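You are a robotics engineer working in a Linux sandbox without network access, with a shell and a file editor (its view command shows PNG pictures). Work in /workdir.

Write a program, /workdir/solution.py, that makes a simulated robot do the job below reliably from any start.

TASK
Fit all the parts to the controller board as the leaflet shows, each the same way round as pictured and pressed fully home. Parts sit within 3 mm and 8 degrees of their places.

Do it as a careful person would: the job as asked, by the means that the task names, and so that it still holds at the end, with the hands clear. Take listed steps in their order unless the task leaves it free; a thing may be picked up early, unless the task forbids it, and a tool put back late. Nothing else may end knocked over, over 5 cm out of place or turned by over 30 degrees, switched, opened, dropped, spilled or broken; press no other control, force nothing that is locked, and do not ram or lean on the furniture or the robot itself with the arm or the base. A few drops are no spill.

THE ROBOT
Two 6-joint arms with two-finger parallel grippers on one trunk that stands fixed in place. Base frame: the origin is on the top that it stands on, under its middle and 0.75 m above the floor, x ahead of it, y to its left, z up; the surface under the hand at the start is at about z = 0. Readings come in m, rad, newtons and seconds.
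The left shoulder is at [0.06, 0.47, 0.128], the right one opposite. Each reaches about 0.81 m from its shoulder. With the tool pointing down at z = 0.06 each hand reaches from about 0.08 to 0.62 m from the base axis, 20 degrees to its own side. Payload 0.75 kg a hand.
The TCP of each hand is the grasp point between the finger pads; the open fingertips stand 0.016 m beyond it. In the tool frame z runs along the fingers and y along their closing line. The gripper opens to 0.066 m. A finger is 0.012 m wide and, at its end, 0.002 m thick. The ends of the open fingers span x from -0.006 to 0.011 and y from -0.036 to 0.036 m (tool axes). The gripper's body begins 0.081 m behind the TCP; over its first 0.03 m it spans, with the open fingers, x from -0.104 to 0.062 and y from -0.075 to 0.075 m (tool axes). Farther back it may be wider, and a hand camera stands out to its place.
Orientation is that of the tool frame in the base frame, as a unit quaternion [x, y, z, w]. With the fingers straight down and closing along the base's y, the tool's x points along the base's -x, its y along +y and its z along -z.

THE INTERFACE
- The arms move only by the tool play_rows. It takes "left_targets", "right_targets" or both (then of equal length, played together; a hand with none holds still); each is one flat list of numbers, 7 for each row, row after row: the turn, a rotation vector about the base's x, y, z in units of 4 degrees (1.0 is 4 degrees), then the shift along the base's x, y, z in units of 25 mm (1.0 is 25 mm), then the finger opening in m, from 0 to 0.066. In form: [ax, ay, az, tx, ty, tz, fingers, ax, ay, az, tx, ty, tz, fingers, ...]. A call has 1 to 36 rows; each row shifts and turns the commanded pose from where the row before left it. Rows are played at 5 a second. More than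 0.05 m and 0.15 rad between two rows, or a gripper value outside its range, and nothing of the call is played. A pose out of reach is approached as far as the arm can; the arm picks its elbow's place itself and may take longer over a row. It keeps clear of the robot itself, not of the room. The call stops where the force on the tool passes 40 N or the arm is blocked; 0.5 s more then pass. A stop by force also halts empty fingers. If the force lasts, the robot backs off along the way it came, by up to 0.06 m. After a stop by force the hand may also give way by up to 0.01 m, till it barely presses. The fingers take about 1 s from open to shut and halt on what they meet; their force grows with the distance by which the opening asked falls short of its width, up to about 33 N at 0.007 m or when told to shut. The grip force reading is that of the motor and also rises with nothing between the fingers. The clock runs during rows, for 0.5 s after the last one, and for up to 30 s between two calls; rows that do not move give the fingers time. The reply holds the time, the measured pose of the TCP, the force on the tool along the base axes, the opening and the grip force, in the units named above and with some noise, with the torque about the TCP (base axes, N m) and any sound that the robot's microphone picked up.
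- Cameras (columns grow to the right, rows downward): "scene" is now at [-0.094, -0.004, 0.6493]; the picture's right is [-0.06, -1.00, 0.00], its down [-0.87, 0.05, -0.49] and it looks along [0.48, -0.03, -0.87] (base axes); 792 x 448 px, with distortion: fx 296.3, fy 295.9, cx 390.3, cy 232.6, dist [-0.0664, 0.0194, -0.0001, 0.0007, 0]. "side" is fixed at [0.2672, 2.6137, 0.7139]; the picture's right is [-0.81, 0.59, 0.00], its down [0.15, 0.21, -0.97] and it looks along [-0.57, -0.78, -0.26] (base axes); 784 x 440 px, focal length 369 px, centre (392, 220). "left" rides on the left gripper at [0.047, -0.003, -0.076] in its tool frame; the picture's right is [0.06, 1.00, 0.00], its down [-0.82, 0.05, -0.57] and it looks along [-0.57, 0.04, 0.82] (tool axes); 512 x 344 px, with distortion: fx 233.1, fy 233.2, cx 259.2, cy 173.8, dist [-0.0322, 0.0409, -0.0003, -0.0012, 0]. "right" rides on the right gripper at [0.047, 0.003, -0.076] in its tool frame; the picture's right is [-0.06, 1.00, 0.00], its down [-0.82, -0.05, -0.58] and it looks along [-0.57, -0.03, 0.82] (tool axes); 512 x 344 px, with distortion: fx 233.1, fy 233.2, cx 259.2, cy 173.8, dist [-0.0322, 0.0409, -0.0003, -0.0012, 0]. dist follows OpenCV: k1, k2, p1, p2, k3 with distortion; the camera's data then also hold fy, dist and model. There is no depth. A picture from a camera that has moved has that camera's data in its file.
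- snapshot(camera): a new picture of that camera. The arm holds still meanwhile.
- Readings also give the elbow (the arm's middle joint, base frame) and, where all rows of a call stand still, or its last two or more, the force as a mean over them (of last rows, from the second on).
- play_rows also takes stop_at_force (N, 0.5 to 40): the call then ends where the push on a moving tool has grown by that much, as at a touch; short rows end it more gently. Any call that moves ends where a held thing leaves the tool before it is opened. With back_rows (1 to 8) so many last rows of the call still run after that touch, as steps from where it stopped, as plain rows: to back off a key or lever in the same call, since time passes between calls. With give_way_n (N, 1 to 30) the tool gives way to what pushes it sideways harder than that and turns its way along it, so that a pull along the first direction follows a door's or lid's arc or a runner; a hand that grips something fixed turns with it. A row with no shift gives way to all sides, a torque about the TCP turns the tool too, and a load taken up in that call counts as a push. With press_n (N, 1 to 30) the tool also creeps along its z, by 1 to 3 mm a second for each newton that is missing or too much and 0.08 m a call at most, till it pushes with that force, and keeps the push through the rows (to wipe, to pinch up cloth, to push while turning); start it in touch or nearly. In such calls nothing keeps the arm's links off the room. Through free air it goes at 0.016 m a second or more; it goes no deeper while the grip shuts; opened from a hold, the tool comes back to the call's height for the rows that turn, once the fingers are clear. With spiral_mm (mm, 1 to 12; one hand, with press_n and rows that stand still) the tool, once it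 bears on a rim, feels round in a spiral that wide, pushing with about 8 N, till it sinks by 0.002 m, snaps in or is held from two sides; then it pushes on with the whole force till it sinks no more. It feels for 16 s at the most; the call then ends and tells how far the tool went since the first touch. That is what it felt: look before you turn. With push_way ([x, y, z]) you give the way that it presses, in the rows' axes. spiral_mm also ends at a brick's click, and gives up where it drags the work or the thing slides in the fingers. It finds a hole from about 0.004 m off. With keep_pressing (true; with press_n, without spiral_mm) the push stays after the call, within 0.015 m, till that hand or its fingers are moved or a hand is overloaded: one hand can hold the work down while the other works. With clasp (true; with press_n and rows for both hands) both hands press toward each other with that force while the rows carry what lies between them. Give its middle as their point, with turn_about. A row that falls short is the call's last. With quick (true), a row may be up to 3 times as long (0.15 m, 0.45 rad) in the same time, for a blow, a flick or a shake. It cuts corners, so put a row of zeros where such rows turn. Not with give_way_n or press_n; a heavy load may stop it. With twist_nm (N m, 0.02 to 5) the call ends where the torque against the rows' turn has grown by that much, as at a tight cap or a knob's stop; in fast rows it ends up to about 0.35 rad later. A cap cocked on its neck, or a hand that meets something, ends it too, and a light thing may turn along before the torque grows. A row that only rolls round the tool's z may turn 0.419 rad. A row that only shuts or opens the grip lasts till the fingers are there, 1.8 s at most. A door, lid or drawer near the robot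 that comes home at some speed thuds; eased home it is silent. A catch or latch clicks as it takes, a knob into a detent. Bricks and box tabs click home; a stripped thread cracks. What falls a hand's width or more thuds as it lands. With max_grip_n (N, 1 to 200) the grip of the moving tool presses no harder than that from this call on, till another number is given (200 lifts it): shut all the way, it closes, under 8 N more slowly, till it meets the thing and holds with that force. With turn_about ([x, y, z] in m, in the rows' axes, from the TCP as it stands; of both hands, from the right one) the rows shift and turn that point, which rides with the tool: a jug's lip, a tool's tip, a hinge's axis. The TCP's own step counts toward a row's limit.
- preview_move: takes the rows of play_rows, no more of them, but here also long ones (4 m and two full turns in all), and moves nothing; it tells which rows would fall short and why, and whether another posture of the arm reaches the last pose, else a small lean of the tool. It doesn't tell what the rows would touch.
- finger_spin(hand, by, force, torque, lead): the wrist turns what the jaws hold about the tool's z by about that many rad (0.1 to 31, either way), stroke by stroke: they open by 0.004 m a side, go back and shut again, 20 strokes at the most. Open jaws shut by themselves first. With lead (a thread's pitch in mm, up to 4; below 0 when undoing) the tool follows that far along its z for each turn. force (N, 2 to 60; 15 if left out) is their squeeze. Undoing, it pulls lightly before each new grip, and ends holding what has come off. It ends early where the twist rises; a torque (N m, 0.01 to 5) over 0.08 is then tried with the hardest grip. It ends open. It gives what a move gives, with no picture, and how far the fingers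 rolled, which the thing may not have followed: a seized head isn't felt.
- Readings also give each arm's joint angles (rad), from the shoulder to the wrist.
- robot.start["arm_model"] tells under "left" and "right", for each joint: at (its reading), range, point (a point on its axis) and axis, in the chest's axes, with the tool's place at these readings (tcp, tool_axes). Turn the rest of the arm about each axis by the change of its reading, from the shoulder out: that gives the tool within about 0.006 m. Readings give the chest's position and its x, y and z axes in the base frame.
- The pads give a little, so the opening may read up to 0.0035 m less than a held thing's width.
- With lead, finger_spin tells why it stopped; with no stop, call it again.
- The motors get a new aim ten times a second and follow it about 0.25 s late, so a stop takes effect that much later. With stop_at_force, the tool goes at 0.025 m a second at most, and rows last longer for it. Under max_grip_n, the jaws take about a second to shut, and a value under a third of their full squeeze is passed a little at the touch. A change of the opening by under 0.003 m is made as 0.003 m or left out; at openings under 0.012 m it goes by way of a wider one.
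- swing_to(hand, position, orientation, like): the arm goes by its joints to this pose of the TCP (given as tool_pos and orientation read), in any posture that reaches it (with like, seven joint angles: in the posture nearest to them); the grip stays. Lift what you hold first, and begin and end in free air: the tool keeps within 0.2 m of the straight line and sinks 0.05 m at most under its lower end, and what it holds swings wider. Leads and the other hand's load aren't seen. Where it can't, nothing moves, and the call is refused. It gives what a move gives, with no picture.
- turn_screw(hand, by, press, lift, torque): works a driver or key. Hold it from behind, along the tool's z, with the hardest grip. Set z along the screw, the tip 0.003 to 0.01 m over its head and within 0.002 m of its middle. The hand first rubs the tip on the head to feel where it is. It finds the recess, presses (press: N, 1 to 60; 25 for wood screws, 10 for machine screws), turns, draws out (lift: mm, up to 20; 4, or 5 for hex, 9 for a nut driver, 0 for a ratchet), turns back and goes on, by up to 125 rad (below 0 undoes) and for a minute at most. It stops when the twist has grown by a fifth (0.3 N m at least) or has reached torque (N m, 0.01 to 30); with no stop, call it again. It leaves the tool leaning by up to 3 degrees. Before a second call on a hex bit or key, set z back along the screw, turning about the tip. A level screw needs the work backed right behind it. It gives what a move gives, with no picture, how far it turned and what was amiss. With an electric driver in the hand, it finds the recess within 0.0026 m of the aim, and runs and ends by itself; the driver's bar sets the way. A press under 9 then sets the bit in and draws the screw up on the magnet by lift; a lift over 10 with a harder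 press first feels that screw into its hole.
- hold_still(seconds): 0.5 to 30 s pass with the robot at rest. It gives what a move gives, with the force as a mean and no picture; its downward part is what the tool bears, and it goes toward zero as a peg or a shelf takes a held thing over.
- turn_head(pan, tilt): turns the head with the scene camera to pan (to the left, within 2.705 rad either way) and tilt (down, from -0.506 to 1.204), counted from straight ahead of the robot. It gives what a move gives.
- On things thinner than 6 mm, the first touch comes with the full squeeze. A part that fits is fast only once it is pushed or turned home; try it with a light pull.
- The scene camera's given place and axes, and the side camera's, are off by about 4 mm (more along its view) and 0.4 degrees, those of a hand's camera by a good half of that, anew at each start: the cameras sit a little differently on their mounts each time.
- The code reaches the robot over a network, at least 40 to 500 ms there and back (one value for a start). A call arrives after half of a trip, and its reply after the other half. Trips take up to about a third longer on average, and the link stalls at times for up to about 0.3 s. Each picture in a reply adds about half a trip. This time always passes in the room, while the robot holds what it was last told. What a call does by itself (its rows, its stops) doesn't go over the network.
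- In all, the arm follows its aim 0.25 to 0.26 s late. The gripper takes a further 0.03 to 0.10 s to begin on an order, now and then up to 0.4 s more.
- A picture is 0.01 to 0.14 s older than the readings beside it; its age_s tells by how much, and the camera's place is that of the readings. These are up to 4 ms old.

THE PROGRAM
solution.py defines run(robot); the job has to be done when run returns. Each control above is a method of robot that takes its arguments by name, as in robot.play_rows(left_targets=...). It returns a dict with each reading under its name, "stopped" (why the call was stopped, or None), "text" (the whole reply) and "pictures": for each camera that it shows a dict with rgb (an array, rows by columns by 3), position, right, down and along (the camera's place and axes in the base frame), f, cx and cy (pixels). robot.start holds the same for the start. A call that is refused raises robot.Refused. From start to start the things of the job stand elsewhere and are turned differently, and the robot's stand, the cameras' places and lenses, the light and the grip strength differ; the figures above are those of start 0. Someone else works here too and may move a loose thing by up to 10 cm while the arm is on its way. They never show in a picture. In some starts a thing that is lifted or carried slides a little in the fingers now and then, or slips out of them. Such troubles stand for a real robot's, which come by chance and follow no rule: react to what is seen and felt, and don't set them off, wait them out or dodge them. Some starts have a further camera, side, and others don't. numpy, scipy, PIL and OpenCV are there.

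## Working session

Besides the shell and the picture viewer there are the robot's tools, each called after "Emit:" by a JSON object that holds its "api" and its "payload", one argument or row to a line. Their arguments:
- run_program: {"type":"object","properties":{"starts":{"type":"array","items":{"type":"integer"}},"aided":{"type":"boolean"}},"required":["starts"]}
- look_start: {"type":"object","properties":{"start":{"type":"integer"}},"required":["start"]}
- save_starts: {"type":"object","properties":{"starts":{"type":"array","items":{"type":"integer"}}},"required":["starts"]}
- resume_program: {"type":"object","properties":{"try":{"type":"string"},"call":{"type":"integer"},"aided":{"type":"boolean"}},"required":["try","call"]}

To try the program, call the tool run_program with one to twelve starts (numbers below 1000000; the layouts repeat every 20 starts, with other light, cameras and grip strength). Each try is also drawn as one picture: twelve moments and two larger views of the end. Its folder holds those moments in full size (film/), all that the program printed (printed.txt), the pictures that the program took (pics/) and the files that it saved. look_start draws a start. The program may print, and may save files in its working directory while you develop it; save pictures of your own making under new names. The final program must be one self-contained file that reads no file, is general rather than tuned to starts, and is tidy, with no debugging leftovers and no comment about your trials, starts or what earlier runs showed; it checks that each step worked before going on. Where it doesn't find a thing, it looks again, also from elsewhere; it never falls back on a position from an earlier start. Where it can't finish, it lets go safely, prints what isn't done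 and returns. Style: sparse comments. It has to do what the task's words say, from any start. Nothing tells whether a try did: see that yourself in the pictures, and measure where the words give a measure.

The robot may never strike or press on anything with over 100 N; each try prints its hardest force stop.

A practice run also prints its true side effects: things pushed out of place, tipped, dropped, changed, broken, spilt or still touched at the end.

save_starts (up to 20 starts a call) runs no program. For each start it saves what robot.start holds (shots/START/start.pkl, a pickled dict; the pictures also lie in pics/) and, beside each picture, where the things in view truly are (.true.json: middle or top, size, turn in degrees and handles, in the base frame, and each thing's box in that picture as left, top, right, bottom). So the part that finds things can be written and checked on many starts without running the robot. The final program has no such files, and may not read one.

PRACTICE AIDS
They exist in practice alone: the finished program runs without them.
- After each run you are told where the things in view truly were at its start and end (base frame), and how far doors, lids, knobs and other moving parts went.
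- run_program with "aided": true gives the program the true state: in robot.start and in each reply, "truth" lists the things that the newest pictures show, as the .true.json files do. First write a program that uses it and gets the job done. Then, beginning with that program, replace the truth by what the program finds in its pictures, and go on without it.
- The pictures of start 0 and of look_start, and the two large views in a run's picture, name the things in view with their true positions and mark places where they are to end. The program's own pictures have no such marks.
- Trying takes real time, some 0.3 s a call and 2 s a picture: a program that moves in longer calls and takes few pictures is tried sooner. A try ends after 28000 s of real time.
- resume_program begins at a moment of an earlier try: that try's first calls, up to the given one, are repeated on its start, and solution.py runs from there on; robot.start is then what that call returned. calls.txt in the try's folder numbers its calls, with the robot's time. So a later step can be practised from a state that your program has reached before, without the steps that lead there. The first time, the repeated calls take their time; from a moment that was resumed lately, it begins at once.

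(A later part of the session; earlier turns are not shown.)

```bash
cd /workdir && cat src/g_room.py src/h_find.py src/j_job.py
```

```text
# ---------------------------------------------------------------- the room

def block(xs, ys, zs, spacing):
    """Points on the faces of a box."""
    axes = [np.linspace(a, b, int(abs(b - a) / spacing) + 2) for a, b in (xs, ys, zs)]
    P = np.stack(np.meshgrid(*axes), -1).reshape(-1, 3)
    return P[((P == P.min(0)) | (P == P.max(0))).sum(1) > 1]


FINGER = np.array([(x, y, TIP[2] - s) for s in (0, 3, 7, 12, 18, 26, 36, 48, 62, 76)
                   for x in np.linspace(-1.6 - 0.37 * s, 8.2 + 0.3 * s, 3 + (s > 10) + (s > 30))
                   for y in (0.1 + 0.09 * s, min(1.9 + 0.44 * s, 34))])
PALM = np.vstack([block((-23, 23), (-72, 72), (-113, -74), 16), block((30, 62), (-15, 15), (-105, -74), 16),
                  block((-106, -60), (-24, 24), (-140, -101), 17), block((-122, -121), (-24, 24), (-130, -118), 20),
                  block((-30, 30), (-36, 36), (-235, -130), 40)])
SHEET = Shape([box("silk", 0, 0, 420, 3, 0, 297)], 4)
SHEET_LEAN = rot(EX, -27)


class Part:
    def __init__(self, name, T):
        self.name, self.shape, self.T, self.place = name, SHAPES[name], T, None

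    @property
    def middle(self):
        return apply(self.T, self.shape.centre)


class Room:
    """What is known to stand where."""

    def __init__(self, rig):
        self.rig, self.board, self.parts = rig, np.eye(4), []
        self.leaflet = shift(0, 125) @ SHEET_LEAN

    def bodies(self):
        return [(KIT, np.eye(4)), (BOARD, self.board)] + [(part.shape, part.T) for part in self.parts]

    def number(self, part):
        return 2 + self.parts.index(part)

    def on_board(self):
        return [1] + [self.number(part) for part in self.parts if part.place]

    def move_board(self, T):
        for part in self.parts:
            if part.place:
                part.T = T @ inv(self.board) @ part.T
        self.board = T

    def floor(self, P):
        """The height of the table, the mat or the board under points."""
        on = np.abs(apply(inv(self.board), P)[..., :2] - (0, 0.9))
        return np.select([(on < (91, 62)).all(-1), (on < (100, 70)).all(-1),
                          (np.abs(P[..., :2] - (0, 0.9)) < (291, 106)).all(-1)], [PCB, 13.3, MAT], 0.0)


class Obstacles:
    """The room as boxes, to tell how freely a hand stands among them."""

    def __init__(self, room, but=None):
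        self.room, stand = room, room.rig.stand
        boxes = [(shift(0, 0, -50), (2000, 2000, 50)), (shift(0, 0.9), (290, 105, MAT))]
        boxes += [(T @ shift(*mid), half) for shape, T in room.bodies()[:2] for mid, half in zip(shape.mid, shape.half)
                  if half[2] > 0.7 and half[0] < 200]
        boxes += [(part.T @ shift(*part.shape.centre), part.shape.size / 2) for part in room.parts if part is not but]
        boxes += [(room.leaflet @ shift(0, 50, 148), (215, 52, 150)),
                  (shift(600), (205, 250, 90)), (shift(-600), (210, 250, 25)),
                  (stand, (30, 30, 700)), (stand, (60, 60, 40))]
        boxes += [(stand @ shift(*at[:2]), (105, 105, 90)) for at in SHOULDER.values()]
        backs = np.array([inv(T) for T, _ in boxes], np.float32)
        self.R, self.t = backs[:, :3, :3].transpose(1, 0, 2).reshape(-1, 3), backs[:, :3, 3].T.reshape(-1, 1)
        self.half = np.array([half for _, half in boxes], np.float32).T.reshape(-1, 1)

    def distances(self, P):
        out = (np.abs(self.R @ P.T.astype(np.float32) + self.t) - self.half).reshape(3, -1, len(P))
        return np.sqrt((np.maximum(out, 0) ** 2).sum(0))

    def leeway(self, T, opening, side, q, load=None, spare=0):
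        """The least gap to the room, as a share of the gap that each bit of the arm ought to keep."""
        fingers = np.vstack(both_fingers(FINGER, opening))
        P = apply(T, np.vstack([fingers, PALM] + ([] if load is None else [load])))
        wrist = apply(T, -LINKS[5])
        elbow = apply(self.room.rig.stand, SHOULDER[side] + turn(EZ * q[0]) @ turn(EY * q[1]) @ LINKS[1])
        gaps = self.distances(np.vstack([P, wrist + np.arange(0, 1.1, 0.25)[:, None] * (elbow - wrist)]))
        gaps[:2, :len(fingers)] += 3 * (fingers[:, 2] > 5)
        gaps = gaps.min(0)
        wanted = np.r_[2.5 + 0.08 * (TIP[2] - fingers[:, 2]), np.full(len(P) - len(fingers), 12)] + spare
        return min((gaps[:-5] / wanted).min(), (gaps[-5:].min() - 45) / 20)


# ---------------------------------------------------------------- planning

HOLDS = {  # for a grip along the part's x and along its y: its middle and its width
    "processor": (((0, 0, 3.2), 44), ((0, 0, 3.2), 18.4)), "driver": (((0, 0, 4.5), 20.2), ((1, 0, 11), 12.8)),
    "relay": (((0, 0, 12), 19.9), ((0, 0, 12), 15.5)), "red fuse": (((0, 0, 7), 19), ((0, 0, 8), 4)),
    "blue fuse": (((0, 0, 7), 19), ((0, 0, 8), 4)), "terminal": (((0, 0, 8), 21.1), ((0, 0, 8), 13.5)),
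    "power": (((0, 0, 8), 11), ((0, 0, 8), 13.5)), "knob": (((0, 0, 9), 17), ((0, 0, 9), 17))}
SLANTS = [s * a for a in (20, 42, 48, 66, 90, 114, 132, 138, 160) for s in (-1, 1)] + [0, 180]
SIDE_TILT = dict(processor=13.7, driver=4.8)
UPRIGHT, OVERTURNED = 5, 4


class Grasp:
    """A way to hold a part: the fingers close along one of its axes and slant about that axis."""

    def __init__(self, name, axis, sign, slant):
        middle, self.width = HOLDS[name][axis]
        self.axis, self.sign, self.slant = axis, sign, slant
        y, z = sign * np.eye(3)[axis], -turn(np.eye(3)[axis] * slant * DEG) @ EZ
        self.tool = pose(np.c_[np.cross(y, z), y, z], middle + 2 * z) @ shift(*-TIP)
        self.opening = self.width + 10 + 2.5 * (name == "driver" and axis == 1)
        self.least_height = 0.3 if "fuse" in name else 2.0

    def at(self, T, room):
        """The tool's pose for a part at T, raised where the fingertips would meet the floor."""
        tool = T @ self.tool
        tips = apply(tool, np.vstack(both_fingers(FINGER[:6], self.opening)))
        return lifted(tool, max(0, (room.floor(tips) + self.least_height - tips[:, 2]).max()))


def resting(name, face):
    """The pose of a part that lies on one of its faces, with its middle over the origin."""
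    R = [rot(EY, 90), rot(EY, -90), rot(EX, -90), rot(EX, 90), rot(EX, 180), np.eye(4)][face]
    if face in (2, 3):
        R = rot(EX, SIDE_TILT.get(name, 0) * (1 if face == 3 else -1)) @ R
    x, y, _ = apply(R, SHAPES[name].centre)
    return shift(-x, -y, -apply(R, SHAPES[name].corners)[..., 2].min()) @ R


def face_down(T):
    return int((FACES @ T[2, :3]).argmin())


def joint_leeway(q):
    return min(((HIGHEST - q) / 0.3).min(), ((q - LOWEST) / 0.3).min(), (q[4] - 0.25) / 0.4,
               (q[2] - 0.42) / 0.3, (2.3 - abs(q[3])) / 0.4)


def effort(hand, T, opening, obstacles):
    """How unwelcome a pose of the tool is."""
    slant = np.arccos(np.clip(-T[2, 2], -1, 1)) / DEG
    q = hand.rough_angles(T) if slant < 58 and abs(T[2, 1]) < 0.6 else None
    joints = -1 if q is None else joint_leeway(q)
    room = -1 if joints < 0.3 else obstacles.leeway(T, opening, hand.side, q)
    if room < 0.2:
        return np.inf
    return 0.15 * (slant / 50) ** 2 + 1.5 * max(0, 1 - joints) ** 2 + 3 * max(0, 1 - room) ** 2 + 0.05 * (1.5 - q[2])


class Plan:
    """The next grasp of a part and where it is to go: into its place, or onto the table to be taken anew."""

    def __init__(self, room, hands, part, place, shunned=()):
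        name, obstacles = part.name, Obstacles(room, part)
        fuse = "fuse" in name
        ways = [(hand, Grasp(name, axis, sign, slant))
                for hand in hands for axis in (0, 1) for sign in (-1, 1) for slant in SLANTS]

        def efforts(T, chosen=ways):
            return np.array([effort(hand, grasp.at(T, room), grasp.opening, obstacles)
                             if (hand, grasp) in chosen and (T[2, :3] @ grasp.tool[:3, 2]) < -0.5 else np.inf
                             for hand, grasp in ways])

        seats = [room.board @ seat(place) @ rot(EZ, a) for a in ((0, 180) if fuse else (0,))]
        fit_for_seating = [way for way in ways if way[1].slant == 0 or (fuse and way[1].axis == 0)]
        seating = np.array([efforts(T, fit_for_seating) for T in seats])
        left, goals = seating.min(0), [seats[k] for k in seating.argmin(0)]
        final = np.ones(len(ways), bool)
        first = efforts(part.T) + [sum(2.0 for key in shunned if key == self.key(*way)) for way in ways]
        if (first + left).min() > 1.2:
            down = face_down(part.T)
            faces = {2, 3} if fuse else {down, UPRIGHT} | ({2, 3} if down == OVERTURNED else set())
            stops = [shift(*spot) @ rot(EZ, yaw) @ resting(name, face)
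                     for spot in self.spots(room, obstacles) for yaw in range(0, 360, 30) for face in faces]
            table = np.array([efforts(T) for T in stops])
            for _ in range(4):
                through = table + 1 + (table + left).min(1, keepdims=True)
                for k in np.flatnonzero(through.min(0) < left - 1e-9):
                    left[k], goals[k], final[k] = through[:, k].min(), stops[through[:, k].argmin()], False
        k = (first + left).argmin()
        self.cost, (self.hand, self.grasp), self.goal, self.final = (first + left)[k], ways[k], goals[k], final[k]

    @staticmethod
    def key(hand, grasp):
        return hand.side, grasp.axis, grasp.sign, grasp.slant

    @staticmethod
    def spots(room, obstacles):
        """Free bits of table between the robot and the mat."""
        middle = room.rig.stand[0, 3]
        spots = np.array([(middle + x, -152, 0) for x in (-170, -75, 0, 75, 170)])
        return spots[obstacles.distances(spots + 8 * EZ)[2:].min(0) > 32]


# ---------------------------------------------------------------- finding the parts

def fit_part(room, part, views, T, prior, reaches, about=None):
    """Fit a part from the pose T on; the prior is about its middle unless another frame is given."""
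    frame = pose(t=apply(T, part.shape.centre)) if about is None else about
    bodies = room.bodies()
    number = room.number(part) if part in room.parts else len(bodies)
    bodies[number:number + 1] = [(part.shape, T)]
    fit = Fit(views, bodies, [number], frame, prior, reaches, most=300)
    fit.T = fit.T @ inv(frame) @ T
    return fit


def laid_flat(room, name, T):
    """The nearest pose in which the part rests on a level floor."""
    middle, rest = apply(T, SHAPES[name].centre), resting(name, face_down(T))
    M = T[:3, :3] @ rest[:3, :3].T
    yaw = np.arctan2(M[1, 0] - M[0, 1], M[0, 0] + M[1, 1]) / DEG
    return shift(*middle[:2], room.floor(middle)) @ rot(EZ, yaw) @ rest


def refine(room, part, views, reaches=(10, 7, 5, 3, 2)):
    """Fit a loose part freely, then as lying flat if that suits the pictures as well."""
    fit = fit_part(room, part, views, part.T, stiffness(np.array([4, 4, 10]), np.array([5, 5, 1.5])), reaches)
    flat = laid_flat(room, part.name, fit.T)
    off = gap(flat @ shift(*part.shape.centre), fit.T @ shift(*part.shape.centre))
    if norm(off[:3]) < 9 * DEG and abs(off[5]) < 3:
        level = fit_part(room, part, views, flat, stiffness(np.array([0.2, 0.2, 5]), np.array([3, 3, 0.3])), (4, 3, 2, 2))
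        if level.support > 0.85 * fit.support:
            return level
    return fit


# ---------------------------------------------------------------- the job

class Job:
    def __init__(self, robot):
        self.rig = Rig()
        self.room = Room(self.rig)
        self.hands = [Hand(robot, self.rig, side) for side in SHOULDER]
        self.active = None

    # ------------------------------------------------------------ getting about

    def raised(self, hand, T, height):
        """Joint angles for T lifted till the fingertips are that high, and drawn in as far as the reach needs."""
        tip = apply(T, TIP)
        rise, inward = max(0, height - tip[2]), unit((apply(self.rig.stand, SHOULDER[hand.side]) - tip) * (1, 1, 0))
        for share in (0.1, 0.4, 1.0):
            q = hand.angles(shift(*rise * (EZ + share * inward)) @ T)
            if q is not None and (joint_leeway(q) > 0.2 or rise == 0):
                return q
        return None

    def travel(self, hand, T, opening=None, load=None):
        """Up, across and down to a pose; load is the part in the hand and its pose in the tool's frame."""
        for other in self.hands:
            if other is self.active and other is not hand:
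                self.park(other)
        self.active, goal, tool = hand, hand.angles(T), hand.tool
        if goal is None:
            raise Trouble("out of reach")
        obstacles = Obstacles(self.room, load and load[0])
        corners = load and apply(load[1], load[0].shape.centre + load[0].shape.size / 2 * CORNERS)
        width, routes = max(hand.width, opening or 0), []
        for height in (0, 65, 90, 120, 160, 210):
            a, b = self.raised(hand, tool, height), self.raised(hand, T, height)
            if a is not None and b is not None:
                free = min(obstacles.leeway(hand.pose_at(q), width, hand.side, q, corners, 8)
                           for q in [a] + between(hand.side, a, b))
                routes.append((min(free, 1), -height, a, b))
                if free >= 1:
                    break
        free, height, a, b = max(routes, key=lambda route: route[:2])
        log('    travel', hand.side, 'free', float(free), 'height', -height, 'q', goal)  # dev
        if free < 0.15:
            raise Trouble("no free way")
        stops = [q for q, end in ((a, hand.q), (b, goal)) if np.abs(q - end).max() > 0.01]
        hand.go(*stops, goal, ease=False, opening=opening)
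        if hand.stopped:
            raise Trouble(hand.stopped)

    def park(self, hand):
        self.active = None
        self.travel(hand, self.rig.stand @ shift(215, 0.72 * SHOULDER[hand.side][1], 170) @ rot(EY, 180))
        self.active = None

    def lift(self, hand, dz, **options):
        q = self.raised(hand, hand.tool, apply(hand.tool, TIP)[2] + dz)
        hand.go(hand.near(lifted(hand.tool, 8)), *([] if q is None else [q]), ease=False, **options)

    def look(self, hand, load=None):
        if load:
            load[0].T = hand.tool @ load[1]
        view = hand.look(self.room.bodies(), [0] + self.room.on_board())
        if load:
            load[0].T = hand.tool @ load[1]
        return view

    def find_board(self, view, reaches=(4, 3, 2, 2)):
        """The board can slide on the mat, so it is placed anew in each picture that matters."""
        room = self.room
        fit = Fit([view], room.bodies(), room.on_board(), room.board,
                  stiffness(np.array([0.05, 0.05, 2]), np.array([3, 3, 0.1])), reaches)
        if fit.quality > 0.3 and fit.support > 25:
            room.move_board(shift(*fit.T[:2, 3]) @ rot(EZ, heading(fit.T[:3, 0])))
        return fit

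    # ------------------------------------------------------------ handling

    def pick(self, hand, part, grasp):
        """Take a part and return its pose in the tool's frame."""
        room = self.room
        self.travel(hand, lifted(grasp.at(part.T, room), 30), grasp.opening)
        view, before = self.look(hand), part.middle
        fit = refine(room, part, [view])
        log('   seen', fit.quality, 'kit', view.fit.quality, 'moved', apply(fit.T, part.shape.centre) - before, vs_truth(part, fit.T))  # dev
        show(tag('pick'), view, room, part, fit.T)  # dev
        if fit.quality < 0.25:
            raise Trouble("isn't where it was")
        part.T = fit.T
        T = grasp.at(part.T, room)
        hand.go(hand.near(lifted(T, 11)))
        hand.reach(T, 1.2, 1.3, 1.5)
        hand.grip(0)
        log('   gripped', float(hand.width), 'of', grasp.width, 'miss', hand.miss(T) * S6)  # dev
        if not -3.5 < hand.width - grasp.width < 3:
            hand.grip(grasp.opening)
            self.lift(hand, 35)
            raise Trouble("wasn't caught")
        G = inv(hand.tool) @ part.T
        axis, middle = grasp.sign * G[:3, grasp.axis], apply(G, HOLDS[part.name][grasp.axis][0])
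        G = shift(middle[0], 0, middle[2]) @ pose(turn(np.cross(axis, EY))) @ shift(*-middle) @ G
        self.lift(hand, 30)
        return G

    def in_hand(self, hand, part, G, view):
        """The held part's pose in the tool's frame, as this picture has it."""
        tool = hand.tool
        tip, axes = tool @ shift(*TIP), tool[:3, :3]
        steady = fit_part(self.room, part, [view], tool @ G,
                          stiffness(np.array([0.3, 0.3, 0.4]), np.array([0.5, 0.3, 0.4]), axes), (3, 2, 2), tip)
        slid = fit_part(self.room, part, [view], tool @ G,
                        stiffness(np.array([1, 10, 1]), np.array([4, 0.4, 4]), axes), (12, 9, 6, 4, 3, 2, 2), tip)
        fit = slid if slid.support > 1.3 * steady.support else steady
        log('   in hand', steady.quality, gap(inv(tool) @ steady.T, G) * S6, 'slid', slid.quality, gap(inv(tool) @ slid.T, G) * S6, vs_truth(part, fit.T))  # dev
        show(tag('hand'), view, self.room, part, fit.T)  # dev
        part.T = fit.T
        return inv(tool) @ fit.T

    def put_down(self, hand, part, G, goal, grasp):
        self.travel(hand, lifted(goal, 25) @ inv(G), load=(part, G))
        G = self.in_hand(hand, part, G, self.look(hand, (part, G)))
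        hand.go(hand.near(lifted(goal, 9) @ inv(G)))
        hand.reach(lifted(goal, -1.2) @ inv(G), 4, 1.7, 2)
        part.T = laid_flat(self.room, part.name, hand.tool @ G)
        hand.grip(grasp.opening + 2)
        self.lift(hand, 38)
        view = self.look(hand)
        fit = refine(self.room, part, [view])
        log('   put', fit.quality, 'moved', gap(fit.T, part.T) * S6, vs_truth(part, fit.T))  # dev
        show(tag('put'), view, self.room, part, fit.T)  # dev
        if fit.quality < 0.25:
            raise Trouble("fell over")
        part.T = fit.T

    def insert(self, hand, part, G, goal, grasp):
        room, depth = self.room, DEPTH[part.name]
        place = inv(room.board) @ goal
        self.travel(hand, lifted(goal, depth + 22) @ inv(G), load=(part, G))
        for height in (depth + 8,):
            hand.go(hand.near(lifted(room.board @ place, height) @ inv(G)))
            view = self.look(hand, (part, G))
            self.find_board(view)
            G = self.in_hand(hand, part, G, view)
            log('   hover', gap(part.T, room.board @ place) * S6, 'board', gap(room.board, np.eye(4)) * S6)  # dev
        seat_test(self, hand, part, G, place, grasp, depth)  # dev
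```

```bash
cd /workdir && cat dev/devhead.py dev/exp_d.py dev/lib.py dev/dbg.py dev/mont.py dev/exp_n.py
```

```text
import pickle,time,os
_lf=open("log.txt","w"); _t0=time.time()
np.set_printoptions(precision=1,suppress=True,linewidth=200)
def log(*a): _lf.write('%4.0f '%(time.time()-_t0)+" ".join(('%.2f'%x if isinstance(x,float) else str(x)) for x in a)+"\n"); _lf.flush()
S6=np.array([57.3]*3+[1]*3); ROBOT=None
class Spy:
    def __init__(s,r): s.r=r; s.start=r.start; s.Refused=r.Refused; s.n=0; s.all=[]; s.now=[]; s.t=0; s.see(r.start)
    def see(s,r):
        s.last=r; s.t=r.get('time',s.t)
        if r.get('truth') and r.get('pictures'): s.now=r['truth']; s.all=r['truth']+s.all[:300]
    def __getattr__(s,name):
        def f(**k):
            r=getattr(s.r,name)(**k); s.n+=1; s.see(r)
            if r.get('stopped') or text(r): log('      call',s.n,name,'STOP %s'%r['stopped'] if r.get('stopped') else '',*text(r))
            return r
        return f
def text(r): return [l[:150] for l in r.get('text','').split('\n') if l and not l.startswith(('left_','right_','chest','head','time','truth','right joints','left joints'))] if 'time' in r else []
def overlay(v,bodies,chosen,s=2,crop=None,gamma=.8):
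    im=(255*(cv2.resize(v.rgb,None,fx=s,fy=s,interpolation=cv2.INTER_CUBIC).clip(0,255)/255)**gamma).astype(np.uint8)[...,::-1].copy()
    if chosen:
        E=Edges(v,bodies,chosen,learn=True,most=1500)
        if E.count:
            tg,w=E.match(E.P,2); uv=v.project(E.P); w=w*np.exp(-(tg-np.sum(uv*E.normal,1))**2)
            for i,u in enumerate(uv): cv2.circle(im,tuple(((u+.5)*s*16-8).astype(int)),10,(0,255,255) if w[i]>.15 else (255,0,255),-1,cv2.LINE_AA,4)
    if crop is not None:
        u=(v.project(np.array(crop[0],float))+.5)*s; im=cv2.getRectSubPix(im,(int(crop[1]*s),)*2,tuple(map(float,np.clip(u,0,[im.shape[1]-1,im.shape[0]-1]))))
    return im[::-1,::-1]
def tag(t): return '%03d_%s'%(ROBOT.n,t)
def show(tag,v,room,part,T,size=120,s=2.5):
    B=room.bodies(); k=room.number(part) if part in room.parts else len(B); B[k:k+1]=[(part.shape,T)]
    os.makedirs('dbg',exist_ok=True); cv2.imwrite(f'dbg/{tag}.jpg',overlay(v,B,[k],s,(apply(T,part.shape.centre),size)))
START=int(os.getcwd().split('start')[-1]) if 'start' in os.getcwd() else 0
LABEL={'processor':'processor module','driver':'driver module','relay':'plug-in relay','red fuse':'blade fuse','blue fuse':'blade fuse','terminal':'terminal plug','power':'power plug','knob':'speed knob'}
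def to_kit(c):
    k=[np.array(t['centre'][:2])*1000 for t in ROBOT.start['truth'] if t['name']=='controller kit board'][0]
    return np.array([-(c[1]*1000-k[1]),c[0]*1000-k[0]+.9,c[2]*1000])
def truth_of(name,near):
    c=[t for t in ROBOT.now if t['name']==LABEL.get(name,name)]
    return min(c,key=lambda t:norm(to_kit(t['centre'])[:2]-np.array(near[:2]))) if c else None
def vs_truth(part,T):
    m=apply(T,part.shape.centre); t=truth_of(part.name,m)
    if t is None: return ''
    return '| err %s yaw %.0f/%d tilt %.0f/%d'%(m-to_kit(t['centre']),heading(T[:3,0]),wrap(t['yaw']+90),np.arccos(T[2,2].clip(-1,1))/DEG,t['tilt'])
def truth_parts(job):
    seen=[]
    for t in ROBOT.all:
        c=to_kit(t['centre']); n={v:k for k,v in LABEL.items()}.get(t['name'])
        if 'leaflet' in t['name']: job.room.leaflet=shift(c[0],c[1])@rot(EZ,t['yaw']+90)@shift(0,-96)@SHEET_LEAN
        if n and not any(norm(c-p.middle)<8 for p in job.room.parts):
            R=rot(EZ,t['yaw']+90)@(rot(EY,t['tilt']) if n=='power' else rot(EX,t['tilt']))
            job.room.parts.append(Part(n,shift(*c)@R@shift(*-SHAPES[n].centre)))
def calibrate(job,sides):
    for h in job.hands:
        if h.side not in sides: h.go(h.angles(job.rig.stand@shift(215,.72*SHOULDER[h.side][1],170)@rot(EY,180)),ease=False)
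    for h in job.hands[::-1]:
        if h.side not in sides: continue
        s=1 if h.side=='right' else -1
        if len(sides)==2 and s==1: o=job.hands[0]; o.go(o.angles(job.rig.stand@shift(215,340,170)@rot(EY,180)),ease=False)
        if job.active: job.park(job.active)
        for p,yaw,lean in[((70*s,-30,190),0,-10),((90*s,-20,130),40*s,-10),((80*s,-20,90),-50*s,10),((80*s,-110,100),10*s,35),((220*s,-20,110),0,-10)]:
            h.go(h.angles(hand_pose(p,yaw,lean)),ease=False); v=job.look(h)
            if not v.located: log('cal failed',h.side,v.fit.quality)
        job.active=h
def checkpoint(job,**extra):
    d=dict(rig=job.rig.__dict__,hands=[{k:v for k,v in h.__dict__.items() if k not in('robot','rig')} for h in job.hands],
           board=job.room.board,leaflet=job.room.leaflet,parts=[{k:v for k,v in p.__dict__.items() if k!='shape'} for p in job.room.parts],
           active=job.active and job.active.side,truth=ROBOT.start.get('truth'),start=START,n=ROBOT.n,**extra)
    pickle.dump(d,open('ck_%d.pkl'%ROBOT.n,'wb')); log('CHECKPOINT',ROBOT.n)
def restore(path):
    global START
    d=pickle.load(open('/workdir/runs/'+path+'.pkl','rb')); job=Job.__new__(Job); job.rig=Rig(); job.rig.__dict__.update(d['rig']); job.room=Room(job.rig)
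    job.room.board,job.room.leaflet=d['board'],d['leaflet']; job.hands=[]; ROBOT.n=d['n']; START=d['start']; ROBOT.start=dict(ROBOT.start,truth=d['truth'])
    for p in d['parts']: q=Part(p['name'],p['T']); q.__dict__.update(p); job.room.parts.append(q)
    for s in d['hands']: h=Hand.__new__(Hand); h.__dict__.update(s); h.robot,h.rig=ROBOT,job.rig; job.hands.append(h)
    job.active={h.side:h for h in job.hands}.get(d['active']); return job,d
def run(robot):
    import traceback
    global ROBOT
    ROBOT=Spy(robot)
    try: main(ROBOT)
    except Exception: log(traceback.format_exc()[-1500:])
    log('END calls',ROBOT.n,'t',ROBOT.t)
SEARCH=[(0,0),(0,0),(0,0),(.6,.3),(-.6,-.3),(.3,-.7),(-.3,.7),(1.1,-.2),(-1.1,.2),(.5,1.0),(-.5,-1.0),(0,0),(1.6,0),(-1.6,0)]
def seat_test(job,hand,part,G,place,grasp,depth):
    checkpoint(job,side=hand.side,part=job.room.parts.index(part),G=G,place=place,grasp=(grasp.axis,grasp.sign,grasp.slant))
    room=job.room; hand.heard=''; tip=shift(z=part.shape.low[2]); tilted=grasp.slant!=0
    mouth=lambda: lifted(room.board@place,depth)
    off=lambda: gap(hand.tool@G@tip,mouth()@tip)*S6
    bias=np.zeros(6); others=np.array([1,0,1,1,1,1])
    def peck(o,beyond,gain,label):
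        nonlocal bias
        q=hand.angles(shift(*o[:2])@mouth()@inv(G)); hand.peck(q+bias,beyond); e=hand.q-q; a=off()
        if gain and (a[5]>-.5 or gain>.5): bias=bias-gain*e*others
        log('   %-5s'%label,np.array(o[:2],float),'->',a,'e',e*1000,'F %.0f'%hand.force[2]); return a
    def touch():
        nonlocal G
        v=job.look(hand,(part,G)); job.find_board(v); T=hand.tool@G; was=off()
        f=fit_part(room,part,[v],lifted(T,-was[5]),stiffness(np.array([.4,3,.5]),np.array([1.5,.4,1.5]),hand.tool[:3,:3])+stiffness(90,np.array([99,99,.1])),(4,3,2,2),pose(t=apply(lifted(T,-was[5]),tip[:3,3])))
        G=inv(hand.tool)@f.T; log('   touch',f.quality,'was',was,'now',off(),vs_truth(part,f.T),'board',(gap(room.board,np.eye(4))*S6)[2:5]); show(tag('touch'),v,room,part,f.T)
    side=2.4*unit(hand.tool[:2,1]); side*=np.sign(side@(mouth()[:2,3]-apply(job.rig.stand,SHOULDER[hand.side])[:2]))
    peck(side,-4,1,'air'); peck(side,6,.6,'rim'); touch()
    done=False
    for k,o in enumerate(SEARCH):
        a=peck(o,6,.4,'peck')
        if tilted:
            if a[5]<-2: done=True; break
            continue
        if a[5]>-.3: continue
        for F in(10,14,18,22,26,30,34):
            hand.lean_on(apply(hand.tool@G,[0,0,0]),F); a=off(); log('     press',F,a,hand.force.round(0))
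            if 'snap' in hand.heard or a[5]>-(.7 if F<12 else 1.3 if F<16 else 1.8): break
        if 'snap' in hand.heard or F==34: done=True; break
    if not done: raise Trouble('no entry')
    hand.lean_on(apply(hand.tool@G,[0,0,0]),0); T=hand.tool@G
    hand.grip(grasp.opening-2); job.lift(hand,30); goal=room.board@place; part.T=T if tilted else goal
    v=job.look(hand); job.find_board(v); goal=room.board@place; f=fit_part(job.room,part,[v],part.T,stiffness(8 if tilted else 3,2),(7,5,3,2,2)); part.T=f.T
    log('   DONE',part.name,'snap' in hand.heard,k,f.quality,gap(f.T,goal)*S6,vs_truth(part,f.T),'board',gap(job.room.board,np.eye(4))*S6); show(tag('rel'),v,job.room,part,f.T)
    if tilted:
        g=min((Grasp(part.name,1,s,0) for s in(-1,1)),key=lambda g:effort(hand,g.at(goal,room),g.opening,Obstacles(room,part)))
        T=lifted(goal,3)@g.tool; job.travel(hand,lifted(T,25),g.opening+2); hand.go(hand.near(lifted(T,11))); hand.reach(T,1,1.3,1.5); hand.grip(0); log('   regrip',float(hand.width),hand.miss(T)*S6)
        for F in(10,14,18,22,26,30):
            hand.lean_on(apply(hand.tool,TIP),F); log('     press',F,hand.miss(T)*S6,hand.force.round(0))
            if 'snap' in hand.heard: break
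        hand.lean_on(apply(hand.tool,TIP),0); hand.grip(g.opening); job.lift(hand,30); part.T=goal; v=job.look(hand); log('   DONE2','snap' in hand.heard,vs_truth(part,goal)); show(tag('rel'),v,job.room,part,goal)
def main(robot):
    job=Job(robot); sides,todo=TODO[START%20]; calibrate(job,sides); truth_parts(job)
    for k,near in todo:
        place=PLACES[k]; part=min([p for p in job.room.parts if not p.place],key=lambda p:norm(p.middle[:2]-near)); part.name=place[0]; part.shape=SHAPES[place[0]]
        for i in range(5):
            try:
                pl=Plan(job.room,[h for h in job.hands if h.side in sides],part,place); log('PLAN',place,part.middle,'cost',float(pl.cost),Plan.key(pl.hand,pl.grasp),pl.final,pl.goal[:3,3],'call',robot.n)
                if pl.cost==np.inf: break
                G=job.pick(pl.hand,part,pl.grasp)
                if pl.final: job.insert(pl.hand,part,G,pl.goal,pl.grasp); part.place=place; break
                job.put_down(pl.hand,part,G,pl.goal,pl.grasp)
            except Trouble as e: log('TROUBLE',e); return
TODO={5:(['right'],[(0,(133,-16)),(3,(41,93)),(5,(252,-22))]),8:(['right'],[(10,(322,-42)),(9,(139,-14)),(12,(-59,-99))]),18:(['left'],[(1,(-170,8)),(0,(-264,53)),(6,(-131,22))]),10:(['left'],[(0,(-133,-11)),(1,(-170,-45)),(6,(-121,30))]),
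 3:(['left'],[(7,(-227,91)),(1,(-333,-11))]),0:(['right'],[(12,(146,-100)),(4,(123,6)),(3,(134,66))])}
import sys,pickle,glob,time,json; sys.path.insert(0,'/workdir/dev')
for f in sorted(glob.glob('/workdir/src/*.py')): exec(compile(open(f).read(),f,'exec'))
from mont import mont
np.set_printoptions(precision=2,suppress=True,linewidth=170)
def tp(r,h): return pose(Rotation.from_quat(r[h+'_orientation']).as_matrix(),np.array(r[h+'_tool_pos'])*1000)
def overlay(v,bodies,chosen,s=2,crop=None,mask=False,gamma=1):
    im=(255*(cv2.resize(v.rgb,None,fx=s,fy=s,interpolation=cv2.INTER_CUBIC).clip(0,255)/255)**gamma).astype(np.uint8)[...,::-1].copy()
    if mask: im[cv2.resize(v.clear,None,fx=s,fy=s,interpolation=cv2.INTER_NEAREST)==0,2]=160
    if chosen:
        E=Edges(v,bodies,chosen,learn=True,most=3000)
        if E.count:
            tg,w=E.match(E.P,2); uv=v.project(E.P); w=w*np.exp(-(tg-np.sum(uv*E.normal,1))**2)
            for i,u in enumerate(uv): cv2.circle(im,tuple(((u+.5)*s*16-8).astype(int)),12,(0,255,255) if w[i]>.15 else (255,0,255),-1,cv2.LINE_AA,4)
    if crop is not None:
        u=(v.project(np.array(crop[0],float))+.5)*s; im=cv2.getRectSubPix(im,(int(crop[1]*s),)*2,tuple(map(float,u)))
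    return im[::-1,::-1]
FM=pickle.load(open('/workdir/dev/finger.pkl','rb'))[3]
def replay(run,pics,verbose=True,opening=66):
    """pics: list of (hand,picture); returns located views"""
    st={h:json.load(open(f'{run}/pics/000_{h}.json')) for h in FM}
    for h in st: st[h]['rgb']=cv2.imread(f'{run}/pics/000_{h}.png')[...,::-1]
    mount={h:measure_mount([(View(st[h]),66)],FM[h]) for h in FM}
    rig=Rig(); out=[]; B=[(KIT,np.eye(4))]; n={h:0 for h in FM}
    for h,p in pics:
        t0=time.time(); v=View(p); hide_fingers(v,mount[h],opening); R=v.read@inv(FM[h]); q=inverse(h,R)
        T,_=rig.model(h,q); C=rig.doubt(h,q); T0=T; v.T=T@mount[h]
        sd=np.sqrt(np.diag(C)); px=233*(norm(sd[:3])+norm(sd[3:])/150)
        if px>30: G=find_kit(v); T=G@T; v.T=T@mount[h]; f=locate(v,B,[0],T,stiffness(4,25),14)
        else: f=locate(v,B,[0],T,np.linalg.inv(C),int(px*1.3))
        ok=f.quality>.35 and f.support>40
        if ok: rig.learn(h,q,f.T,f.information)
        if verbose: print(h,'px %.1f q %.2f sup %.0f n %d'%(px,f.quality,f.support,f.count),gap(f.T,T0)*[57,57,57,1,1,1],'%.2fs'%(time.time()-t0),'' if ok else 'REJ')
        v.fit,v.q,v.h,v.ok,v.mount=f,q,h,ok,mount[h]; out.append(v)
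    return out,rig
def jq(r,h):
    a=r[h+'_joint angles']; s=1 if h=='right' else -1; return np.array([s*a[0],a[1],a[3],s*a[4],a[5],s*a[6]])
def fineq(r,h):
    q0=jq(r,h); T,J=forward(h,q0); W=np.array([1/.001]*3+[10]*3)**2
    return q0+np.linalg.solve((J.T*W)@J+np.eye(6)/.0006**2,(J.T*W)@gap(tp(r,h),T))
def torque(r,h,q):
    J=forward(h,q)[1]; return -(J[:3].T@np.array(r[h+'_ft_torque'])+J[3:].T@np.array(r[h+'_force'])/1000)
def plot(x,ys,title='',size=(300,240),line=False):
    W,H=size; im=np.full((H,W,3),255,np.uint8); x=np.asarray(x,float); ys=np.atleast_2d(np.asarray(ys,float))
    x0,x1,y0,y1=x.min(),x.max()+1e-9,ys.min(),ys.max()+1e-9
    X=lambda a:35+(a-x0)/(x1-x0)*(W-42); Y=lambda a:H-18-(a-y0)/(y1-y0)*(H-38)
    if y0<0<y1: cv2.line(im,(35,int(Y(0))),(W,int(Y(0))),(200,200,200))
    if x0<0<x1: cv2.line(im,(int(X(0)),18),(int(X(0)),H-18),(200,200,200))
    for y,c in zip(ys,[(200,0,0),(0,0,220),(0,150,0),(0,140,200),(150,0,150),(0,0,0)]):
        P=np.c_[X(x),Y(y)].astype(int)
        for i,p in enumerate(P): cv2.circle(im,tuple(p),2,c if line or len(ys)>1 else (255-i*255//len(P),0,i*255//len(P)),-1)
        if line: cv2.polylines(im,[P.astype(np.int32)],False,c,1,cv2.LINE_AA)
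    for t,p in[(title,(35,12)),('%.3g'%y1,(0,28)),('%.3g'%y0,(0,H-20)),('%.3g'%x0,(35,H-4)),('%.3g'%x1,(W-40,H-4))]: cv2.putText(im,t,p,0,.4,(0,0,0),1,cv2.LINE_AA)
    return im
import sys,glob,cv2; sys.path.insert(0,'/workdir/dev')
from mont import mont
run=sorted(glob.glob('/workdir/runs/*'+sys.argv[1]+'*'))[-1]; fs=[f for p in sys.argv[3:] for f in sorted(glob.glob(f'{run}/dbg/{p}.jpg'))]
mont([cv2.imread(f) for f in fs],int(sys.argv[2]),'/workdir/v/a.png',1,[f.split('/')[-1][:-4] for f in fs])
import cv2,numpy as np,sys,glob
def mont(ims,cols,out,scale=1,labels=None):
    ims=[cv2.resize(np.ascontiguousarray(i),None,fx=scale,fy=scale,interpolation=cv2.INTER_CUBIC) if scale!=1 else np.ascontiguousarray(i).copy() for i in ims]
    h=max(i.shape[0] for i in ims); w=max(i.shape[1] for i in ims)
    o=[]
    for k,i in enumerate(ims):
        z=np.zeros((h,w,3),np.uint8); z[:i.shape[0],:i.shape[1]]=i
        if labels: 
            cv2.putText(z,str(labels[k]),(3,14),0,0.5,(0,0,0),3); cv2.putText(z,str(labels[k]),(3,14),0,0.5,(0,255,255),1)
        o.append(z)
    while len(o)%cols: o.append(np.zeros_like(o[0]))
    cv2.imwrite(out,np.vstack([np.hstack(o[i:i+cols]) for i in range(0,len(o),cols)]))
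if __name__=='__main__':
    run,cols,scale=sys.argv[1],int(sys.argv[2]),float(sys.argv[3])
    fs=[glob.glob(f'{run}/pics/{int(n):03d}_[lr]*t.png')[0] for n in sys.argv[4:]]
    mont([cv2.imread(f)[::-1,::-1] for f in fs],cols,'/workdir/v/a.png',scale,sys.argv[4:])
def main(robot):
    np.set_printoptions(precision=2,suppress=True,linewidth=200)
    rig=Rig(); h=Hand(robot,rig,'right'); Y={5:40,18:-60}[START]
    h.go(h.angles(rig.stand@shift(165,Y,55)@rot(EY,180)),opening=0)
    u=unit(np.array([105,470.+Y,0.])); M=np.array([u,np.cross(EZ,u),EZ])
    def rows(L,W=None,**k):
        W=W or [(0,0,0)]*len(L)
        r=robot.play_rows(right_targets=np.ravel([[*(np.array(w)@M/1000/DEG/4),*((np.array(d)@M).round(1)/25),0] for d,w in zip(L,W)]).tolist(),**k); h.note(r)
        return np.r_[M@apply(forward('right',h.q)[0],TIP),h.q*1000]
    Z=[0,0,0]; P0=rows([Z])
    def turns(name,W,n=10):
        P=np.array([rows([Z]*len(W),W)-P0 for i in range(n+1)])[1:]; log(name,'sd',P.std(0),'\n   q3',P[:,6],'\n   q5',P[:,8])
    turns('roll',[(-20,0,-20),(10,0,10),(10,0,10)])
    turns('roll slow',[(-20,0,-20),(14,0,14)]+[(.5,0,.5)]*12)
    P0=rows([Z]*20,press_n=4); log('touch',P0,h.force)
    def series(name,L,n=10,N=12,**k):
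        P=np.array([np.r_[rows(L)-P0,rows([Z]*N,press_n=4,**k)-P0,h.force[2],robot.t] for i in range(n+1)])[1:]
        log(name,'F',P[:,-2].round(0),'dt',float(np.diff(P[:,-1]).mean()))
        for lab,Q in(('  hover',P[:,:9]),('  land ',P[:,9:18])): log(lab,'mean',Q.mean(0),'sd',Q.std(0),'\n     r',Q[:,0],'\n     t',Q[:,1])
    series('up20',[[0,0,10],[0,0,10]])
    series('up14 exc',[[0,0,10],[0,-3,10],[0,3,0],[0,0,-6]])
    series('slant',[[0,0,10],[0,-5,10]],push_way=list(unit(np.array([0,.25,-1])@M)))
```

View /workdir/start0/pics/000_scene.png

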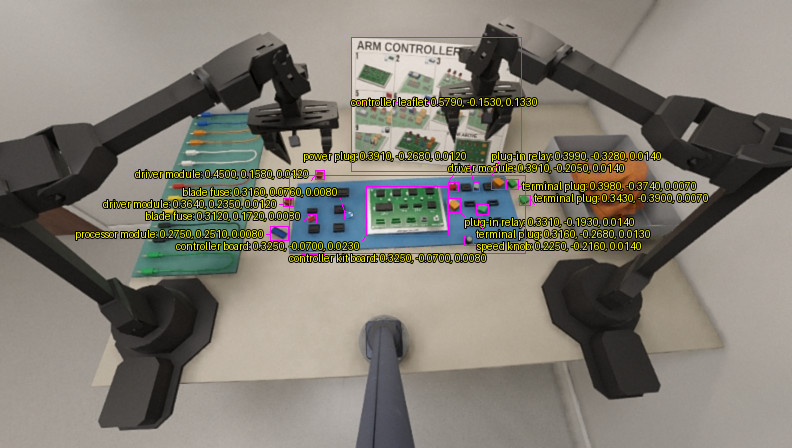

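```bash
cd /workdir && ls runs | tail -8; for d in runs/026_*; do echo $d; head -c 2600 $d/log.txt; done; head -c 600 runs/026_start5/calls.txt
```

```text
023_start5
023_start8
024_start18
024_start5
025_start18
025_start5
026_start18
026_start5
runs/026_start18
  12 roll sd [0.12 0.59 0.45 1.31 1.34 0.5  2.77 0.82 4.04] 
   q3 [-0.53 -1.8   4.87  1.19 -0.76  6.2   2.93 -0.59 -1.63 -1.93] 
   q5 [ -4.28  -2.17 -11.27  -7.03  -0.74  -7.24  -4.13   1.83  -0.23   1.69]
  42 roll slow sd [0.27 0.52 0.26 1.04 2.19 2.76 2.59 3.54 3.9 ] 
   q3 [ 2.86  6.17  4.76  5.8   5.64  6.35  7.93  5.96  6.35 13.36] 
   q5 [ -5.23  -5.15  -5.18 -10.76  -5.19  -9.14  -7.24 -12.43  -3.47 -16.4 ]
  46 touch [ -16.06 -169.96    7.41 1321.02  380.17 1759.75    6.61  974.24 1312.38] [-1.1  0.6  4. ]
  80 up20 F [ 7. 11. 12. 13.  8. 15.  7. 16.  9. 13.] dt 4.16
  80   hover mean [ -0.76   0.73  -4.69   1.44  24.4  -22.46   0.51  28.9    2.8 ] sd [2.22 0.41 2.53 0.96 9.63 9.19 0.21 5.8  1.27] 
     r [-5.58 -3.74 -1.71 -0.54 -0.28 -0.26  1.13  0.02  1.68  1.65] 
     t [0.17 0.13 0.23 0.47 0.83 0.92 1.06 1.27 1.11 1.07]
  80   land  mean [  6.37   0.63  -8.5    1.31  31.88 -19.71   0.38 -13.43   3.05] sd [ 2.25  0.38  0.09  0.84  6.32 10.4   0.15  4.18  1.35] 
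     r [1.16 3.84 5.19 6.7  6.72 7.85 7.24 7.53 8.77 8.74] 
     t [-0.02  0.27  0.01  0.74  0.65  0.74  1.04  0.83  1.03  1.02]
 117 up14 exc F [4. 5. 7. 4. 7. 5. 7. 5. 6. 5.] dt 4.54
 117   hover mean [  6.75   1.29  -2.66   2.07  37.28 -52.16   1.95  38.42   3.36] sd [1.57 0.48 0.67 1.16 3.8  7.25 0.17 3.69 1.85] 
     r [4.58 5.58 5.28 6.01 7.59 5.44 7.08 7.43 9.09 9.44] 
     t [1.04 1.   1.59 1.57 1.81 1.83 1.73 0.24 1.   1.07]
 117   land  mean [ 11.91   1.19  -8.49   2.31  47.25 -45.9    0.97  -2.27   3.68] sd [1.69 0.47 0.08 1.25 4.86 8.27 0.7  3.77 1.87] 
     r [ 9.96 10.7  10.86 11.57 11.24 10.52 11.27 13.24 14.89 14.83] 
     t [0.84 1.36 1.49 1.66 1.4  1.52 1.72 0.16 0.75 1.01]
 151 slant F [ 6. 12.  7. 12.  7. 12.  5. 12.  6. 12.] dt 4.14
 151   hover mean [  8.97   0.02  -4.69  -0.41  51.97 -69.13   0.82  49.02  -0.81] sd [0.44 0.97 1.8  2.38 3.46 2.53 0.51 4.14 2.59] 
     r [9.11 9.18 9.12 9.71 9.37 9.13 8.47 8.25 8.38 8.95] 
     t [-0.93 -1.14 -0.63 -0.92  1.03 -0.53  1.78  0.29  1.15  0.1 ]
 151   land  mean [ 15.25   1.51  -8.51   3.17  57.06 -62.63   0.52   5.57   4.58] sd [0.44 1.06 0.07 2.45 1.18 2.18 0.18 1.14 2.52] 
     r [15.71 15.5  15.59 16.12 15.03 15.03 14.68 14.71 15.18 14.95] 
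     t [-0.4   0.81  0.38  0.3   2.05  2.01  2.43  2.63  2.46  2.39]
 151 END calls 91 t 203.00
runs/026_start5
  13 roll sd [0.56 0.35 0.87 0.71 0.53 2.52 1.86 2.87 2.73] 
   q3 [-5.46 -2.26 -5.72 -7.63 -5.6  -3.93 -7.9  -5.34 -2.62 -7.29] 
   q5 [1.5  1.62 5.12 6.61 2.97 6.82 9.69 8.23 6.54 8.45]
  42 roll slow sd [0.22 0.47 0.41 1.54 0.55 2.21 2.83 2.74 4.86] 
   q3 [-5.39 -2.52 -0.58 -4.16  1.17  0.17  2.93  4.37 -0.29 -0.31] 
   q5 [ 4.66  2.99  4.65  7.06 -3.91  6.67 -5.45 -7.24  1.87  3.05]
  46 touch [  74.3  -148.05   -2.58 1371.44  705.41 1222.65    1.62 1202.68 1375.52] [-0.6  0.6  5.9]
  83 up20 F [6. 8. 7. 6. 7. 6. 5. 8. 6. 6.] dt 4.12
  83   hover mean [ -1.93   1.64   3.48   0.58  11.92 -34.17   6.58  52.07  -4.01] sd [0.77 0.67 1.09 1.32 4.58 6.3  0.15 3.98 0.85] 
     r [-2.98 -2.59 -3.21 -2.26 -0.98 -1.4  -1.38 -0.86 -1.85 -1.84] 
     t [0.47 0.38 1.19 1.76 1.98 1.99 2.19 2.19 2.11 2.2 ]
  83   land  mean [  3.49   1.64  -0.03   0.48  12.98 -23.91   6.8   11.25  -4.01] sd [0.89 0.68 0.09 1.33 3.09 5.88 0.3  3.56 0.94] 
     r [1.88 3.08 2.65 2.91 4.37 4.41 4.3  4.69 2.91 3.68] 
     t [0.41 0.33 1.28 2.07 2.15 1.97 2.04 2.11 2.11 1.93]
 122 up14 exc F [8. 7. 6. 6. 5. 6. 8. 7. 6. 8.] dt 4.53
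 122   hover mean [ -0.63   3.36   2.81   3.83  12.85 -33.62   6.65  44.59  -0.7 ] sd [0.55 0.67 0.74 1.31 2.22 3.03 0.41 1.85 1.62] 
     r [-1.15 -0.45 -0.98 -0.67  0.23 -1.36  0.43 -0.49 -0.86 -0.98] 
     t [2.11 3.12 3.14 3.01 3.27 3.18 3.28 3.51 4.45 4.55]
 122   land  mean [  3.33   3.26   0.01   3.72  13.19 -24.42   6.38  12.56  -0.53] sd [1.01 0.66 0.09 1.37 2.23 4.24 0.6  2.65 1.57] 
     r [1.55 1.9  3.61 3.82 4.74 4.66 2.82 3.17 4.   3.04] 
     t [2.   3.06 2.99 3.1  3.12 2.96 3.27 3.35 4.22 4.54]
 158 slant F [8. 6. 8. 8. 6. 7. 9. 7. 7. 6.] dt 4.12
 158   hover mean [ -2.31   3.82   3.63   5.17  10.43 -31.95   5.53  51.36   1.08] sd [1.23 0.62 1.41 1.2  3.43 6.34 0.22 3.01 1.49] 
     r [-0.01 -1.22 -1.82 -3.87 -4.13 -2.93 -3.27 -1.4  -2.72 -1.73] 
     t [2.86 4.44 2.94 3.42 3.43 3.65 4.15 4.2  4.35 4.78]
 158   land  mean [  2.8    5.36  -0.04   8.08  10.94 -20.11   5.42   9.91   5.31] sd [1.12 0.69 0.09 1.36 3.37 6.27 0.25 3.23 1.26] 
     r [5.02 3.88 2.8  0.87 1.58 2.34 2.   3.17 3.12 3.22] 
     t [4.77 5.17 4.3  4.52 5.07 5.5  5.71 5.74 6.43 6.35]
 158 END calls 91 t 202.90
1 4.3 s play_rows
2 5.3 s play_rows
3 6.5 s play_rows
4 7.8 s play_rows
5 9.1 s play_rows
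6 10.4 s play_rows
7 11.7 s play_rows
8 12.9 s play_rows
9 14.2 s play_rows
10 15.5 s play_rows
11 16.8 s play_rows
12 18.0 s play_rows
13 19.3 s play_rows
14 22.8 s play_rows
15 26.2 s play_rows
16 29.7 s play_rows
17 33.2 s play_rows
18 36.6 s play_rows
19 40.1 s play_rows
20 43.5 s play_rows
21 47.0 s play_rows
22 50.5 s play_rows
23 53.9 s play_rows
24 57.4 s play_rows
25 62.1 s play_rows
26 63.2 s play_rows
27 66.3 s play_rows
28 67.3 s play_rows
29 70.4 s play_rows
30 71.5 s play_rows
31 74.5 s play
```

```bash
cd /workdir && grep -H -E "PLAN|CHECKPOINT|DONE|TROUBLE" runs/023_*/log.txt runs/021_*/log.txt | cut -c6-170 | grep -B1 CHECKPOINT | grep -v '^--' | sed 's/log.txt://' | cut -c1-130
```

```text
023_start0/  24 PLAN ('knob', 72.1, -42.1) [146.  -99.1  14. ] cost -0.05 ('right', 0, 1, 0) True [ 72.1 -42.1  29. ] call 11
023_start0/  44 CHECKPOINT 22
023_start0/ 123 PLAN ('relay', 66, 43.1) [  98.  -151.1   15.7] cost -0.03 ('right', 1, 1, 0) True [65.9 43.2 32.4] call 58
023_start0/ 144 CHECKPOINT 68
023_start0/ 236 PLAN ('driver', 22, 43.1) [ 101.3 -152.    11.5] cost -0.03 ('right', 0, 1, 0) True [21.9 43.2 30.8] call 107
023_start0/ 263 CHECKPOINT 116
023_start10/  23 PLAN ('processor', -55, 0) [-133.   -10.1   14. ] cost 0.03 ('left', 1, -1, 0) True [-55.    0.   30.8] call 11
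023_start10/  46 CHECKPOINT 23
023_start10/  75 PLAN ('driver', -62, 43.1) [-170.   -45.1   22. ] cost 0.03 ('left', 0, 1, 0) True [-62.   43.1  30.8] call 33
023_start10/  99 CHECKPOINT 44
023_start10/ 125 PLAN ('red fuse', -5, 0) [-121.    31.9    8. ] cost 0.93 ('left', 0, -1, -48) True [-5.2  0.2 31.4] call 53
023_start10/ 146 CHECKPOINT 63
023_start18/  22 PLAN ('driver', -62, 43.1) [-170.     8.9   22. ] cost -0.01 ('left', 0, 1, 0) True [-62.   43.1  30.8] call 11
023_start18/  42 CHECKPOINT 21
023_start18/  71 PLAN ('processor', -55, 0) [-264.    54.9   14. ] cost -0.02 ('left', 0, 1, 0) True [-55.2   0.2  30.8] call 32
023_start18/ 103 CHECKPOINT 45
023_start18/ 166 PLAN ('red fuse', -5, 0) [-138.3 -153.1    2.3] cost 0.18 ('left', 0, 1, -48) True [-5.2  0.1 31.4] call 73
023_start18/ 190 CHECKPOINT 83
023_start5/  26 PLAN ('processor', -55, 0) [133.  -15.1  14. ] cost -0.01 ('right', 0, 1, 0) True [-55.    0.   30.8] call 11
023_start5/  54 CHECKPOINT 21
023_start5/ 153 PLAN ('driver', 22, 43.1) [ 101.9 -150.8   11.5] cost -0.03 ('right', 0, 1, 0) True [22.  43.1 30.8] call 63
023_start5/ 172 CHECKPOINT 72
023_start8/  77 PLAN ('terminal', 10, -42.1) [  97.5 -152.4   11.2] cost -0.04 ('right', 1, 1, 0) True [ 10.  -42.1  32.4] call 41
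023_start8/  99 CHECKPOINT 51
023_start8/ 157 PLAN ('terminal', -28, -42.1) [  97.8 -152.1   10.8] cost -0.03 ('right', 1, 1, 0) True [-28.  -42.1  32.4] call 7
023_start8/ 177 CHECKPOINT 88
021_start0/  21 PLAN ('knob', 72.1, -42.1) [146.  -99.1  14. ] cost -0.05 ('right', 1, 1, 0) True [ 72.1 -42.1  29. ] call 11
021_start0/  48 CHECKPOINT 20
021_start0/ 212 PLAN ('relay', 66, 43.1) [  99.3 -149.9   15.8] cost -0.03 ('right', 1, 1, 0) True [65.9 43.2 32.4] call 101
021_start0/ 234 CHECKPOINT 111
021_start0/ 341 PLAN ('driver', 22, 43.1) [ 101.  -151.5   11.5] cost -0.03 ('right', 0, 1, 0) True [22.  43.1 30.8] call 160
021_start0/ 368 CHECKPOINT 170
021_start10/  22 PLAN ('processor', -55, 0) [-133.   -10.1   14. ] cost 0.03 ('left', 1, -1, 0) True [-55.    0.   30.8] call 11
021_start10/  56 CHECKPOINT 21
021_start10/ 137 PLAN ('driver', -62, 43.1) [-170.   -45.1   22. ] cost 0.03 ('left', 0, 1, 0) True [-61.9  43.1  30.8] call 55
021_start10/ 155 CHECKPOINT 65
021_start10/ 213 PLAN ('red fuse', -5, 0) [-121.    31.9    8. ] cost 0.94 ('left', 0, -1, -48) True [-5.2  0.  31.4] call 92
021_start10/ 241 CHECKPOINT 101
021_start18/  24 PLAN ('driver', -62, 43.1) [-170.     8.9   22. ] cost -0.01 ('left', 0, 1, 0) True [-62.   43.1  30.8] call 11
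021_start18/  47 CHECKPOINT 21
021_start5/  23 PLAN ('processor', -55, 0) [133.  -15.1  14. ] cost -0.01 ('right', 0, 1, 0) True [-55.    0.   30.8] call 11
021_start5/  55 CHECKPOINT 21
021_start8/  90 PLAN ('terminal', 10, -42.1) [  98.7 -152.7   11. ] cost -0.04 ('right', 1, 1, 0) True [ 10.  -42.1  32.4] call 38
021_start8/ 112 CHECKPOINT 47
021_start8/ 177 PLAN ('terminal', -28, -42.1) [  97.9 -151.1   11.1] cost -0.03 ('right', 1, 1, 0) True [-28.  -42.1  32.4] call 7
021_start8/ 197 CHECKPOINT 89
021_start8/ 227 PLAN ('knob', 72.1, -42.1) [-59.  -98.1  14. ] cost -0.01 ('right', 0, -1, 0) True [ 72.1 -42.   29. ] call 105
021_start8/ 258 CHECKPOINT 117
```

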